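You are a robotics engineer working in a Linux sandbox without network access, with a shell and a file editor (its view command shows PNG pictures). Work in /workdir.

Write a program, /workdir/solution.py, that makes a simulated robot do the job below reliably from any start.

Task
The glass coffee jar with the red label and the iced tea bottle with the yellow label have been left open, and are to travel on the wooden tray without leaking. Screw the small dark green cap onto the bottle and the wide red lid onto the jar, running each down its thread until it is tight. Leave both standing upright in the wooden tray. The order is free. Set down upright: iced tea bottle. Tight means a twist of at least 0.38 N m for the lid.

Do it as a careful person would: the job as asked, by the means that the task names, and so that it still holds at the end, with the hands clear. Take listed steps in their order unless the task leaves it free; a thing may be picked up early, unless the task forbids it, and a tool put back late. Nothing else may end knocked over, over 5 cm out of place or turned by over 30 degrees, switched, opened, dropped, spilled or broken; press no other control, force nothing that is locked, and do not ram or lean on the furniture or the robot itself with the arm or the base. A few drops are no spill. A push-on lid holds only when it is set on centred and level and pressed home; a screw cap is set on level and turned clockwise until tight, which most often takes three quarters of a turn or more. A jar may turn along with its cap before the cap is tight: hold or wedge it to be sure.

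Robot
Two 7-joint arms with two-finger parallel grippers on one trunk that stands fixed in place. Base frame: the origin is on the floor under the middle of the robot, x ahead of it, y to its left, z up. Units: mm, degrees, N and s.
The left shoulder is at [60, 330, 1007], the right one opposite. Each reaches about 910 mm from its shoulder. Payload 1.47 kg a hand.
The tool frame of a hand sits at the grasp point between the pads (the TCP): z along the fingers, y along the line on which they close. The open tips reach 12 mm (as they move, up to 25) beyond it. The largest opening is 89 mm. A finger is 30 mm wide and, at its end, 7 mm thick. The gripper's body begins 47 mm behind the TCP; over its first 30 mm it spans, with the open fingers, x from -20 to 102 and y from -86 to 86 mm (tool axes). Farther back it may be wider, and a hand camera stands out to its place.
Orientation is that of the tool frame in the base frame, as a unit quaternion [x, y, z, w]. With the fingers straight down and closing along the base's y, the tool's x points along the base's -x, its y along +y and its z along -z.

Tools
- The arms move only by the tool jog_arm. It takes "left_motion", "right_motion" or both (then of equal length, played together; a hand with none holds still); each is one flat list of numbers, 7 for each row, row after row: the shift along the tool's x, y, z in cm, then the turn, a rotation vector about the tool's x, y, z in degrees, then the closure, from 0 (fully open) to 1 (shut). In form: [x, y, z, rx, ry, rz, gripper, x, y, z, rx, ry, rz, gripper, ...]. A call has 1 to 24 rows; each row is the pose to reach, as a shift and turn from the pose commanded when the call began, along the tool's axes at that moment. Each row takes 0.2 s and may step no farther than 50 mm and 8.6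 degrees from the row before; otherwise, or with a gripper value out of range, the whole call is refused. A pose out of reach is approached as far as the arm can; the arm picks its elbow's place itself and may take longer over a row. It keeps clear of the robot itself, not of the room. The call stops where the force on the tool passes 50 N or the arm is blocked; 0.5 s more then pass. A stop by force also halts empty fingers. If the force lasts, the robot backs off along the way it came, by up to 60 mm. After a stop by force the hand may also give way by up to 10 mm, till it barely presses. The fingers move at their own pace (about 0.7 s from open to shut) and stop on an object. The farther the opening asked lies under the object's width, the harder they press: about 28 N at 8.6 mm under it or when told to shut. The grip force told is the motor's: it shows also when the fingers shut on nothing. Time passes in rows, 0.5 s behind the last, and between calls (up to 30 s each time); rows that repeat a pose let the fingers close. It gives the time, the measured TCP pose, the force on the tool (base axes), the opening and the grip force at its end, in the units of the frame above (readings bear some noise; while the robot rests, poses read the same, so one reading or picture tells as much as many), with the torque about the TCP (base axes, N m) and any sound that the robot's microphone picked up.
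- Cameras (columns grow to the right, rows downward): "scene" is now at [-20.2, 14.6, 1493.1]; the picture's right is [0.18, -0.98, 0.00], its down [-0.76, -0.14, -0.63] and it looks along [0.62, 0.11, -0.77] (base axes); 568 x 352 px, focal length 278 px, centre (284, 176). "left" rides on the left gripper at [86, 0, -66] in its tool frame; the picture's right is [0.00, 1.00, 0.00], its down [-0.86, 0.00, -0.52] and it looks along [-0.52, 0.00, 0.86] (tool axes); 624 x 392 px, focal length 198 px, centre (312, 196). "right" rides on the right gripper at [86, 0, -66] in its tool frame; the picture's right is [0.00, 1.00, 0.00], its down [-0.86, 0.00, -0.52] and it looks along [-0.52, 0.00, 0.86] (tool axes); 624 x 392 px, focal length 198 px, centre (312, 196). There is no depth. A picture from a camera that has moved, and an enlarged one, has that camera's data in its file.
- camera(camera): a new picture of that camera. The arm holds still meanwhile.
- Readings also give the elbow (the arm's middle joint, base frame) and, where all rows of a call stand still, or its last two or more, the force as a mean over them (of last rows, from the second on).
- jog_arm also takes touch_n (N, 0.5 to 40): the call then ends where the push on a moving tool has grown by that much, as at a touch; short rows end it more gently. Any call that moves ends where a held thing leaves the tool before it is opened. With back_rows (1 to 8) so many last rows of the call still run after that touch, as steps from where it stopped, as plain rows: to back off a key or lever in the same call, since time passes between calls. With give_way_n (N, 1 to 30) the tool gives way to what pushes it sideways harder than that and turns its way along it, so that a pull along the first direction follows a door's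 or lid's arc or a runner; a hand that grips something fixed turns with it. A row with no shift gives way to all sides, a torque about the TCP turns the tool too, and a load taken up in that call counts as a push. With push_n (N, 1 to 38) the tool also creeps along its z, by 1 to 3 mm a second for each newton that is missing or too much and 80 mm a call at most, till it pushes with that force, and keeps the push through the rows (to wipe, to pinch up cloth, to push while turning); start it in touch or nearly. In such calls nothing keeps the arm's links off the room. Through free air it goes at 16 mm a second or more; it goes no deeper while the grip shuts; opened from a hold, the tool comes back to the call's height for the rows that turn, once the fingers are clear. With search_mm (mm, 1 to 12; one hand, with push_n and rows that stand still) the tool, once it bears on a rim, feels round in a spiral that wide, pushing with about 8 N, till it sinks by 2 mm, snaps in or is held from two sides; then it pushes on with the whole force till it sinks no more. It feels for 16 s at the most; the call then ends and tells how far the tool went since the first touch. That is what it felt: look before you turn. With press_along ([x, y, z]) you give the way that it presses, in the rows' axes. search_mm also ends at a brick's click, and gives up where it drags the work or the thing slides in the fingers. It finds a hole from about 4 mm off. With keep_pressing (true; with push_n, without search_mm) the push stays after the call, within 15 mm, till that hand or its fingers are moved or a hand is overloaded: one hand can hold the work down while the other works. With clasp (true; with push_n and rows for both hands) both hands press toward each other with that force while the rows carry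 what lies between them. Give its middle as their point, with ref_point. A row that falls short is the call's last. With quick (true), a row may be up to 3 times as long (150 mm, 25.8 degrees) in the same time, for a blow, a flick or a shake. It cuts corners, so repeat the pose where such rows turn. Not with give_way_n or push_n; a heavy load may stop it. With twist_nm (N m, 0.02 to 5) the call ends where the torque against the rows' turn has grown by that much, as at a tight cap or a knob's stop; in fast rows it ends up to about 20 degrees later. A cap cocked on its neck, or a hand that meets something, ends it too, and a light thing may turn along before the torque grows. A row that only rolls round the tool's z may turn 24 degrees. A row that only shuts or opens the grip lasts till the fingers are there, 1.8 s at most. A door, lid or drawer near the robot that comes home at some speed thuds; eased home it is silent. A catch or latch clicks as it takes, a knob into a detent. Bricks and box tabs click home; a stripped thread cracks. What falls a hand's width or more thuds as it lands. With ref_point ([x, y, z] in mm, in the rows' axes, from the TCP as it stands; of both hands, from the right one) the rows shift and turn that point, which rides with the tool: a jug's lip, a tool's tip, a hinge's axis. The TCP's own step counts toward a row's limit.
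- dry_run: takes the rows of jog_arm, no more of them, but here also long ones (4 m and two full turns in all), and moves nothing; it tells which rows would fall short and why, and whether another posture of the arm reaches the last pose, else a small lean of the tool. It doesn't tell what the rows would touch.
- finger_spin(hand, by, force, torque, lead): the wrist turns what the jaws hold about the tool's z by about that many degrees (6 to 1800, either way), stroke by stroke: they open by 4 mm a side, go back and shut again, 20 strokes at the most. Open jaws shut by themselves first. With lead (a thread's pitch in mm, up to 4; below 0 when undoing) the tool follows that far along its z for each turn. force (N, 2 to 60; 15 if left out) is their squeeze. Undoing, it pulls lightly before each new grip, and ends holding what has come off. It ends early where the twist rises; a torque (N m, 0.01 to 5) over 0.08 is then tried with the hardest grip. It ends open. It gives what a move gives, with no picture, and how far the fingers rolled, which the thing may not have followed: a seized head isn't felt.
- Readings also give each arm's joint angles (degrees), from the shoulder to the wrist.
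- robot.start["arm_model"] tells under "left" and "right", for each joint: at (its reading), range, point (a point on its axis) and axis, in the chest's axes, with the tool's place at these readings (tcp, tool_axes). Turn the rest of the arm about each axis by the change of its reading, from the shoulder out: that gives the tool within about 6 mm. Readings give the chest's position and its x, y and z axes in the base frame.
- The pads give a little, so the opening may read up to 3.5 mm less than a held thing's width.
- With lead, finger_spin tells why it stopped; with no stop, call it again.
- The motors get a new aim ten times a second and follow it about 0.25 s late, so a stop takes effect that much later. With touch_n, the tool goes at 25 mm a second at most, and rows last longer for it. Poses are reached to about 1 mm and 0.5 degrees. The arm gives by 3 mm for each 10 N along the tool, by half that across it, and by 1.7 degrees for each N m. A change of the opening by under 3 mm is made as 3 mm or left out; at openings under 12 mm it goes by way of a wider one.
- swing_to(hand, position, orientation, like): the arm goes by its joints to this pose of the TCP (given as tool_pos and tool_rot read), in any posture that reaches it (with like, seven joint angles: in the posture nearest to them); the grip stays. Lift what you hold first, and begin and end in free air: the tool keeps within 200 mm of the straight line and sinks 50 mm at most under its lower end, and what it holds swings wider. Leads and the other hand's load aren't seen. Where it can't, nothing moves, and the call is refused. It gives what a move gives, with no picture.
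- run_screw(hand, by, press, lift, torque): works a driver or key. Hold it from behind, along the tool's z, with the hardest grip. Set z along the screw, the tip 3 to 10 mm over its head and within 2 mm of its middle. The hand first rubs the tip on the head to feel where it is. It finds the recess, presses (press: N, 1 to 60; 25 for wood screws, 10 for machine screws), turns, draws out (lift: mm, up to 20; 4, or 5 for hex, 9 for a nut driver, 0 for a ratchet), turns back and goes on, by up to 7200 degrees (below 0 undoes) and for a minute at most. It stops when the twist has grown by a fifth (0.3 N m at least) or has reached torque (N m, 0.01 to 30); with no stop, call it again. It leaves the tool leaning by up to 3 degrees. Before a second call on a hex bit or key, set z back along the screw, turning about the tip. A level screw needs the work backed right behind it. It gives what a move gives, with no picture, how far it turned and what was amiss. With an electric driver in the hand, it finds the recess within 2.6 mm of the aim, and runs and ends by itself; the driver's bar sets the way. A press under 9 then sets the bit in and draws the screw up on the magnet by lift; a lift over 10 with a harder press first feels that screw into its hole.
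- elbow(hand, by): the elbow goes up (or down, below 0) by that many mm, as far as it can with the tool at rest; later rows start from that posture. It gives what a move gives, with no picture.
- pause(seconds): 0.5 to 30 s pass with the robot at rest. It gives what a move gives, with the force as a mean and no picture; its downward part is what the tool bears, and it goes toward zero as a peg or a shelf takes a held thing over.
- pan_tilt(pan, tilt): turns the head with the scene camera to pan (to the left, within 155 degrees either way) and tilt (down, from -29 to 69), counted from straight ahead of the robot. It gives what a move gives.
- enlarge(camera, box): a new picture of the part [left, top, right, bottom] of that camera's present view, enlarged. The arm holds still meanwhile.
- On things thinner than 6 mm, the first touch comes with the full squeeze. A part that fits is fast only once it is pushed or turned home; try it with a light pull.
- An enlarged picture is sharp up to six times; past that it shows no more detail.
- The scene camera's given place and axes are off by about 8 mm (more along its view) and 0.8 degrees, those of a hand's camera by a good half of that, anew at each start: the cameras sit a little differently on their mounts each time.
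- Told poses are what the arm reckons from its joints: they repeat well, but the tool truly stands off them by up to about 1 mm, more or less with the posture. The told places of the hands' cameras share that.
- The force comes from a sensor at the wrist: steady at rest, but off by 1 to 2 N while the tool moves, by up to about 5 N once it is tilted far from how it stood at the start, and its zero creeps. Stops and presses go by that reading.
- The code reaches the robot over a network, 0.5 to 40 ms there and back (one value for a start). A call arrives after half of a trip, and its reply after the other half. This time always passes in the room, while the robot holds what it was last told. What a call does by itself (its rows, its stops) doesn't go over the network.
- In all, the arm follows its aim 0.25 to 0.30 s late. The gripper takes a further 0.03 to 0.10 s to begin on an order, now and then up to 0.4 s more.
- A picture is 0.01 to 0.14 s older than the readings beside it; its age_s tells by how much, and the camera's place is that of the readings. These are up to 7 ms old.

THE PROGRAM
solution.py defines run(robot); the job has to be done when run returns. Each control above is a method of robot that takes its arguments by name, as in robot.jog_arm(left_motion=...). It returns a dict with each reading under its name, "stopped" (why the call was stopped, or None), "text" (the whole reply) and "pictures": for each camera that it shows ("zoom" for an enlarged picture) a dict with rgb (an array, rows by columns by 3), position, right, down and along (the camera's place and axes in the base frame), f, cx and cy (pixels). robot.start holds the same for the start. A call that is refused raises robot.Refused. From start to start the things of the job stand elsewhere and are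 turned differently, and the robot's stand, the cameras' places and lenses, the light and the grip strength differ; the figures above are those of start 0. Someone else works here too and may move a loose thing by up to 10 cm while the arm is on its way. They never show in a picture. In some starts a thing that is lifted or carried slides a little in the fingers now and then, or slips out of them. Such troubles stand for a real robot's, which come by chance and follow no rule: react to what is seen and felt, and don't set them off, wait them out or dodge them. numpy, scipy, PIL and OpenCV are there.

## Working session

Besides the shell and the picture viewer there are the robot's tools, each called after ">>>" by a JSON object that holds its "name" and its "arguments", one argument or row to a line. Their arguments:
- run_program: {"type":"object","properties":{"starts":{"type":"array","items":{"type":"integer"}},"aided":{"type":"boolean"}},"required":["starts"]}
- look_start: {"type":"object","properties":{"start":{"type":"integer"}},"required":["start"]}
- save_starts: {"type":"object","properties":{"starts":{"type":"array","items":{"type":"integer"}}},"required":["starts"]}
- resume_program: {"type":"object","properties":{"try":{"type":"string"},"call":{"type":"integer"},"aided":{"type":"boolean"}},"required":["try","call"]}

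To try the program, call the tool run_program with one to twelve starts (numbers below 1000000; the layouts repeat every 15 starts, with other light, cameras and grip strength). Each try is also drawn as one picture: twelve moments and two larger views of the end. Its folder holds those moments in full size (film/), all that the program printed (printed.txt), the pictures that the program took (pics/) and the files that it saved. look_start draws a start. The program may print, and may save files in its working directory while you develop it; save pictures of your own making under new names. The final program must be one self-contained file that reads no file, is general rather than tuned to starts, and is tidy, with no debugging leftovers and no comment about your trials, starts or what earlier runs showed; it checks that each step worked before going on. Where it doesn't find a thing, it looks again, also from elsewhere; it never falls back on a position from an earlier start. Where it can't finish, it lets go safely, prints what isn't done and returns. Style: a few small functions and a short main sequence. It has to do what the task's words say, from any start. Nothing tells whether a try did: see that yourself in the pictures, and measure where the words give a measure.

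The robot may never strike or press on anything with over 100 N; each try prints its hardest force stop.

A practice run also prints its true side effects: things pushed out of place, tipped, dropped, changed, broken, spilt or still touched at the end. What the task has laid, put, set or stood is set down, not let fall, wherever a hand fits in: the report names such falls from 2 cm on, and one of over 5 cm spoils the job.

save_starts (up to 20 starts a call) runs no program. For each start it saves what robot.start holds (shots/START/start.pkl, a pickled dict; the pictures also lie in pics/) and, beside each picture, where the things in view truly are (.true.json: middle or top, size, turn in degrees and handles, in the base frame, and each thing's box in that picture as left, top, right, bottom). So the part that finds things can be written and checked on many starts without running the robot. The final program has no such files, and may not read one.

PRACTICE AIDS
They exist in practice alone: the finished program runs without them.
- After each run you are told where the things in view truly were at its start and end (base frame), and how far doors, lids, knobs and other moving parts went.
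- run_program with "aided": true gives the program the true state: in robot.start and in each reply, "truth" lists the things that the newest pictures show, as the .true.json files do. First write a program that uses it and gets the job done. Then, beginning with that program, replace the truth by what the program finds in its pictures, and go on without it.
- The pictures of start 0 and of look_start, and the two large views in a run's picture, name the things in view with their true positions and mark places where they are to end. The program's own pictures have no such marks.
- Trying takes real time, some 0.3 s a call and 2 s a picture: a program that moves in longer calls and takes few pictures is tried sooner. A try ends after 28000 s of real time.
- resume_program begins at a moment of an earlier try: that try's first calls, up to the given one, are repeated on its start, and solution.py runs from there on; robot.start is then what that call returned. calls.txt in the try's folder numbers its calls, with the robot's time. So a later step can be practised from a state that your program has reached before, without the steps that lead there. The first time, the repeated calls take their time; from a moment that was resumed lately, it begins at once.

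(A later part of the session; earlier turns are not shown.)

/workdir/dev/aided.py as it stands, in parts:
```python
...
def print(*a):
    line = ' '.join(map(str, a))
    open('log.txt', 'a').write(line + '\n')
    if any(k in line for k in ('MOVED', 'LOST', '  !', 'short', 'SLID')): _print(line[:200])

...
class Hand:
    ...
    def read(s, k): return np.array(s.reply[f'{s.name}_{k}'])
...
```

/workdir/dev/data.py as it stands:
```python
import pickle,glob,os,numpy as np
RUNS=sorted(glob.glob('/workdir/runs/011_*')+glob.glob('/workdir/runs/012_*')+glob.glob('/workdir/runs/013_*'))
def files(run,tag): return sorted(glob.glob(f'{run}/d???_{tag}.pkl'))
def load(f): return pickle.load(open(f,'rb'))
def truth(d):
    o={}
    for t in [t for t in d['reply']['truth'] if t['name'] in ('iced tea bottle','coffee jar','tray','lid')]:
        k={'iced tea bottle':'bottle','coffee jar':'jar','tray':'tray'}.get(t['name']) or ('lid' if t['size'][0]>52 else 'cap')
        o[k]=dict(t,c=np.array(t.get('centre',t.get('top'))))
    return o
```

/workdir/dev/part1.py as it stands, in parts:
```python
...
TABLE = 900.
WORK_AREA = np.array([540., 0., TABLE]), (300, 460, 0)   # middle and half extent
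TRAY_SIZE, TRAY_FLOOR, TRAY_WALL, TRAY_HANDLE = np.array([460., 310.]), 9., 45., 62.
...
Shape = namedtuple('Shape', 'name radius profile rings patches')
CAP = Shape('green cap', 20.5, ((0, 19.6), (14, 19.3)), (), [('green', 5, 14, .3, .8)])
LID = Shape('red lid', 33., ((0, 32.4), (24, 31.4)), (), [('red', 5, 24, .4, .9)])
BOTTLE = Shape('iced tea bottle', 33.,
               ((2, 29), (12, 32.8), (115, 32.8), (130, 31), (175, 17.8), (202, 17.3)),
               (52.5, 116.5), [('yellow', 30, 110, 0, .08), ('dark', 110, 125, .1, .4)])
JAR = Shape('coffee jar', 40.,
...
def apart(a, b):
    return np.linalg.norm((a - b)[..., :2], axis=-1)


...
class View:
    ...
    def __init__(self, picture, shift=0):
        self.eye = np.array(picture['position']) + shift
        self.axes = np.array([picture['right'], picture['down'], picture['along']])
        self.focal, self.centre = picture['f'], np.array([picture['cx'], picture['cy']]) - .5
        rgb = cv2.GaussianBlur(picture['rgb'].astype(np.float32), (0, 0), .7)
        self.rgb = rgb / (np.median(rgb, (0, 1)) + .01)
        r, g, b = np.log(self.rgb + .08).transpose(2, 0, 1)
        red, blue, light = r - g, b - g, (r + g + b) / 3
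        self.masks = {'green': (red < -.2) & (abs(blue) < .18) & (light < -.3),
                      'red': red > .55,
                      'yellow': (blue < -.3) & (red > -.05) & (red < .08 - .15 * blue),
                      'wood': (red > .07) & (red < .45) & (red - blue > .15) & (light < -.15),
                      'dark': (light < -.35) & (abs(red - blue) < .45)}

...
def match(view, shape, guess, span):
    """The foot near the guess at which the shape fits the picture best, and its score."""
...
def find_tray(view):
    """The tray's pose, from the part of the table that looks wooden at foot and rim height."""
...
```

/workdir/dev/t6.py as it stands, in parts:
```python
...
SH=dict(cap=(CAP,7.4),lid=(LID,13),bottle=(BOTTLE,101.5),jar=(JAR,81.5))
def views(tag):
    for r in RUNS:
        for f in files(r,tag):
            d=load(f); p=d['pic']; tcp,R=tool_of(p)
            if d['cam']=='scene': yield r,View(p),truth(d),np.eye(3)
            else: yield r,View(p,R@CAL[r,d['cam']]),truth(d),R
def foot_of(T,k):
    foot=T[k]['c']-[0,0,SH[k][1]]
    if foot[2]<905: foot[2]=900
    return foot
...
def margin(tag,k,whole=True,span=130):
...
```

View /workdir/v.png

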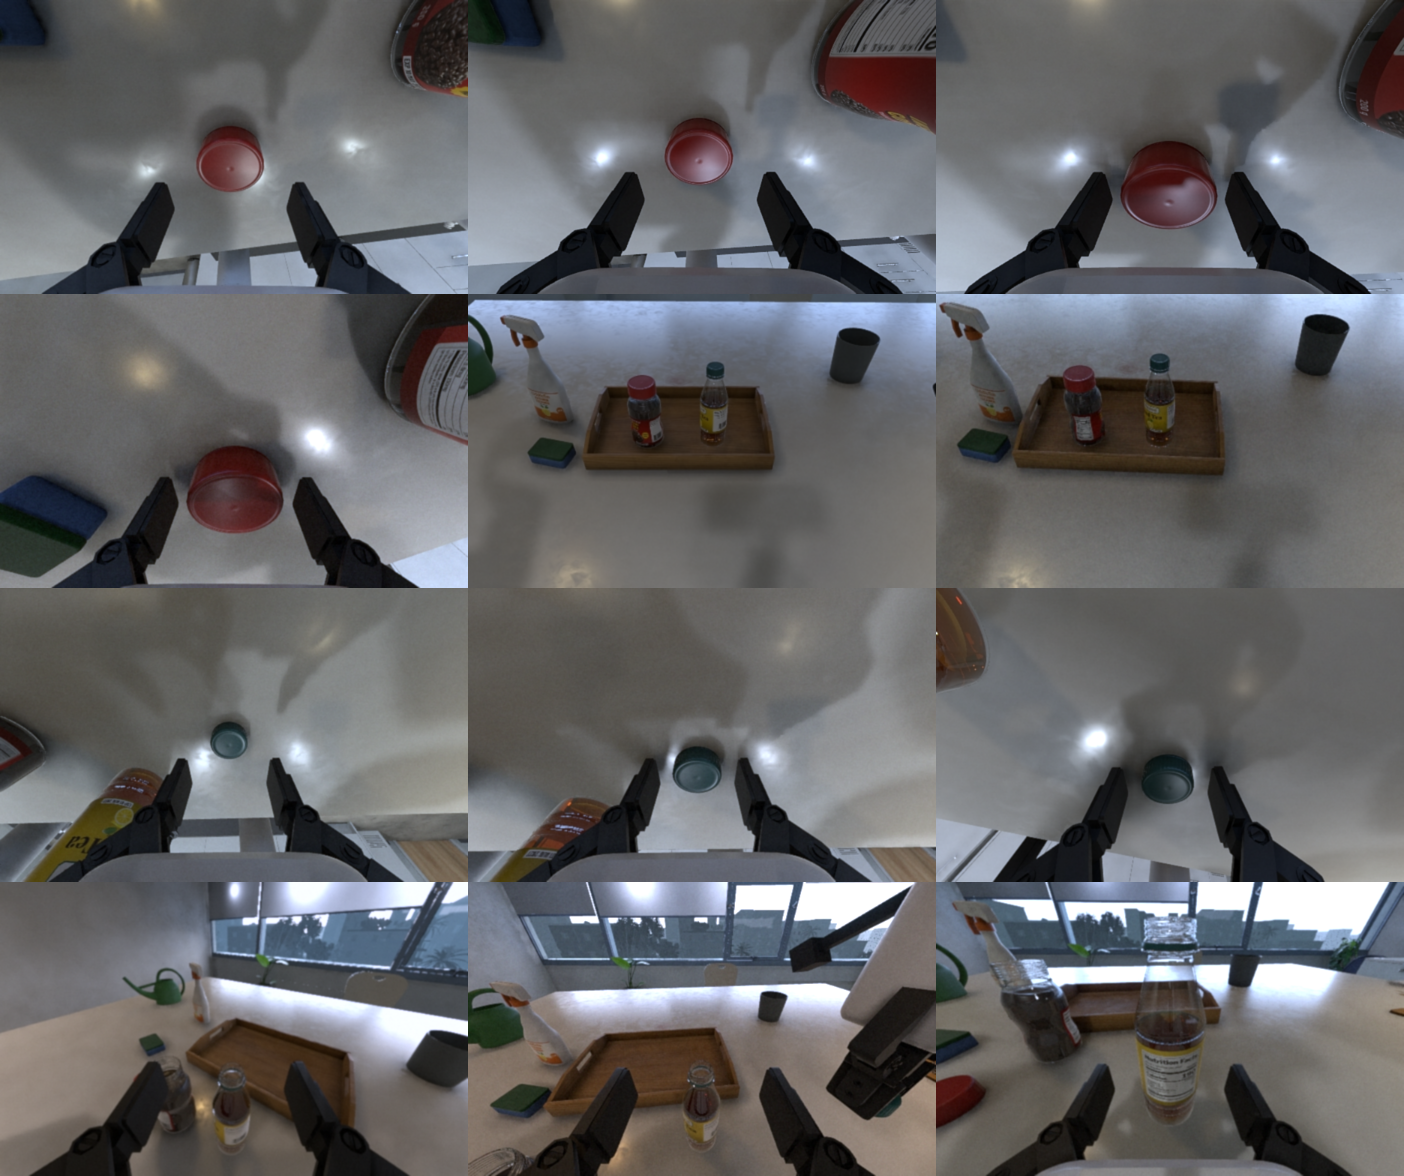

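```bash
cd /workdir && python3 - <<'EOF'
s=open('dev/part1.py').read()
s=s.replace("'green': (red < -.2) & (abs(blue) < .18) & (light < -.3),","'green': (red < -.1) & (red + blue < -.06) & (blue > -.18) & (light < 0),")
s=s.replace("'red': red > .55,","'red': red + np.minimum(blue, 0) > .25,")
s=s.replace("'dark': (light < -.35) & (abs(red - blue) < .45)}","'dark': (light < -.3) & (blue > -.25)}")
s=s.replace("('green', 5, 14, .3, .8)","('green', 2, 14, .2, .7)").replace("('red', 5, 24, .4, .9)","('red', 2, 24, .3, .8)")
s=s.replace("('yellow', 30, 110, 0, .08), ('dark', 110, 125, .1, .4)","('yellow', 30, 110, 0, .05), ('dark', 110, 125, .1, .4)")
s=s.replace("np.array([540., 0., TABLE]), (300, 460, 0)","np.array([550., 0., TABLE]), (280, 440, 0)")
open('dev/part1.py','w').write(s)
EOF
cat > dev/t9.py <<'EOF'
import sys; sys.path.insert(0,'dev')
from t6 import *
for k in SH:
    for tag in ('i_full','i_scene'): margin(tag,k)
for t,k in (('i_','bottle'),('c_','jar')):
    for tag in ('vhigh','vpre','vnear'): margin(t+tag,k,False)
for t,k in (('i_','cap'),('c_','lid')):
    for tag in ('caphigh','caplow','capat','caplift','wait','nhigh','chigh','cnear','placed'): margin(t+tag,k,False)
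    for tag in (t+'scene2','end'): margin(tag,k)
EOF
python3 dev/t9.py
```

```text
i_full    cap     21 err 22.0 true [5.6 5.6 5.8 5.8] false [0.6 0.6 0.9 0.9] t 0.05
i_scene   cap     21 err 21.0 true [5.3 5.3 5.4 5.4] false [0. 0. 0. 0.] t 0.12
i_full    lid     21 err 23.0 true [5.  5.1 5.3 5.3] false [1.  1.4 1.4 1.7] t 0.04
i_scene   lid     21 err 23.0 true [4.6 4.7 4.7 4.8] false [0.9 0.9 1.2 1.5] t 0.12
i_full    bottle  21 err 20.0 true [4.  5.8 5.9 6. ] false [4.2 4.5 4.5 4.7] t 0.09
i_scene   bottle  21 err 19.0 true [5.4 5.7 5.8 6.1] false [3.5 3.6 3.8 3.9] t 0.26
i_full    jar     21 err 23.0 true [2.7 2.7 2.7 2.8] false [1.5 1.6 1.6 1.7] t 0.09
i_scene   jar     21 err 23.0 true [2.3 2.6 2.6 2.7] false [1.4 1.5 1.6 1.9] t 0.32
i_vhigh   bottle  20 err 4.0 true [0.  4.2 4.2 4.4] false [0. 0. 0. 1.] t 0.06
i_vpre    bottle  20 err 3.0 true [5.4 6.1 6.1 6.2] false [3.8 3.9 3.9 4.3] t 0.19
i_vnear   bottle  20 err 2.0 true [4.1 4.6 5.1 5.3] false [3.7 3.7 3.9 3.9] t 0.21
c_vhigh   jar     17 err 3.0 true [1.9 2.1 2.3 2.4] false [1.1 1.1 1.2 1.2] t 0.05
c_vpre    jar     17 err 4.0 true [3.1 3.5 3.6 3.7] false [0.8 0.9 1.  1. ] t 0.09
c_vnear   jar     17 err 2.0 true [2.7 2.8 3.2 3.2] false [0.8 0.9 0.9 1.2] t 0.11
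i_caphigh cap     21 err 3.0 true [4.2 4.2 4.2 4.3] false [0. 0. 0. 0.] t 0.03
i_caplow  cap     21 err 1.0 true [4.4 4.4 4.4 4.4] false [0. 0. 0. 0.] t 0.09
i_capat   cap     21 err 1.0 true [4.  4.  4.2 4.4] false [0. 0. 0. 0.] t 0.14
i_caplift cap     21 err 2.0 true [3.7 3.8 4.3 4.3] false [0. 0. 0. 0.] t 0.14
i_wait    cap     8 err 2.0 true [2.4 2.5 2.6 2.8] false [0. 0. 0. 0.] t 0.15
i_nhigh   cap     20 err 2.0 true [2.7 3.  3.1 3.2] false [0. 0. 0. 0.] t 0.14
i_chigh   cap     17 err 2.0 true [3.3 3.4 3.9 4. ] false [0. 0. 0. 0.] t 0.04
i_cnear   cap     17 err 2.0 true [2.9 3.3 3.4 3.5] false [0. 0. 0. 0.] t 0.07
i_placed  cap     17 err 2.0 true [2.4 2.7 3.  3. ] false [0. 0. 0. 0.] t 0.07
i_scene2  cap     17 err 21.0 true [1.8 1.8 1.9 2. ] false [0.  0.  0.4 1.1] t 0.16
   wrong 12_start11 [ 728.4 -131.1 1100.6] [ 697.  -134.  1100.6] 0.5
   wrong 012_start7 [ 710.9  -82.5 1100.6] [ 670.   -73.  1100.6] 0.19
end       cap     8 err 42.0 true [1.9 2.8 3.6 3.9] false [0.  0.  0.  1.4] t 0.16
c_caphigh lid     17 err 5.0 true [3.1 3.2 3.3 3.4] false [0.4 0.5 0.7 0.9] t 0.03
c_caplow  lid     17 err 2.0 true [3.5 3.6 4.1 4.2] false [1.1 1.2 1.3 1.3] t 0.11
c_capat   lid     17 err 2.0 true [2.7 2.8 3.  3. ] false [0.6 0.9 1.2 1.5] t 0.22
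c_caplift lid     17 err 2.0 true [2.4 2.9 3.  3.2] false [1.2 1.3 1.5 1.8] t 0.20
c_wait    lid     6 err 2.0 true [3.3 3.6 3.8 4.1] false [0.  0.  0.2 0.4] t 0.19
c_nhigh   lid     17 err 3.0 true [2.2 2.6 2.9 3.2] false [0.  0.4 0.5 0.6] t 0.17
c_chigh   lid     17 err 7.0 true [2.3 2.4 2.6 2.7] false [0. 0. 0. 0.] t 0.05
c_cnear   lid     17 err 4.0 true [2.7 2.8 3.  3.2] false [0. 0. 0. 0.] t 0.09
c_placed  lid     17 err 4.0 true [1.5 1.6 1.7 2. ] false [0. 0. 0. 0.] t 0.08
c_scene2  lid     17 err 23.0 true [2.2 2.3 2.5 2.6] false [0.7 0.8 0.9 0.9] t 0.16
end       lid     5 err 22.0 true [2.8 4.  4.  4. ] false [0.5 0.8 0.8 0.9] t 0.15
```

```bash
cd /workdir && cat > dev/t10.py <<'EOF'
import sys; sys.path.insert(0,'dev')
from t6 import *
orig=part1.colouring
for tag in ('i_full','i_scene'):
  for k in ('bottle','jar'):
    for r,v,T,R in views(tag):
        foot=foot_of(T,k)
        g0,q0=match(v,SH[k][0],*WORK_AREA)
        part1.colouring=lambda v,s,f: orig(v,s,f)*(apart(f,g0)>50)
        g,q=match(v,SH[k][0],*WORK_AREA); part1.colouring=orig
        if q>.68*q0: print(tag,k,r[-7:],round(q0,2),round(q,2),g[:2],'bottle',T['bottle']['c'][:2],'jar',T['jar']['c'][:2])
ims=[]
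for tag in ('c_over','i_sceneover','c_sceneover'):
    o=[]
    for r,v,T,R in views(tag):
        tray,q=find_tray(v); o.append((apart(tray.middle,T['tray']['c']),q,v))
    o.sort(key=lambda a:-a[0]); print(tag,[(round(a[0]),round(float(a[1]),2)) for a in o[:5]])
    a=np.clip(o[0][2].rgb*100,0,255).astype(np.uint8); a[o[0][2].masks['wood']]//=np.array([1,1,9],np.uint8); ims.append(cv2.resize(a,(500,314)))
cv2.imwrite('v.png',np.hstack(ims)[...,::-1])
EOF
python3 dev/t10.py
```

```text
c_over [(63, 0.49), (16, 0.7), (13, 0.65), (13, 0.53), (12, 0.66)]
i_sceneover [(25, 0.81), (24, 0.75), (23, 0.8), (22, 0.78), (21, 0.88)]
c_sceneover [(34, 0.57), (25, 0.63), (25, 0.76), (21, 0.79), (21, 0.74)]
```

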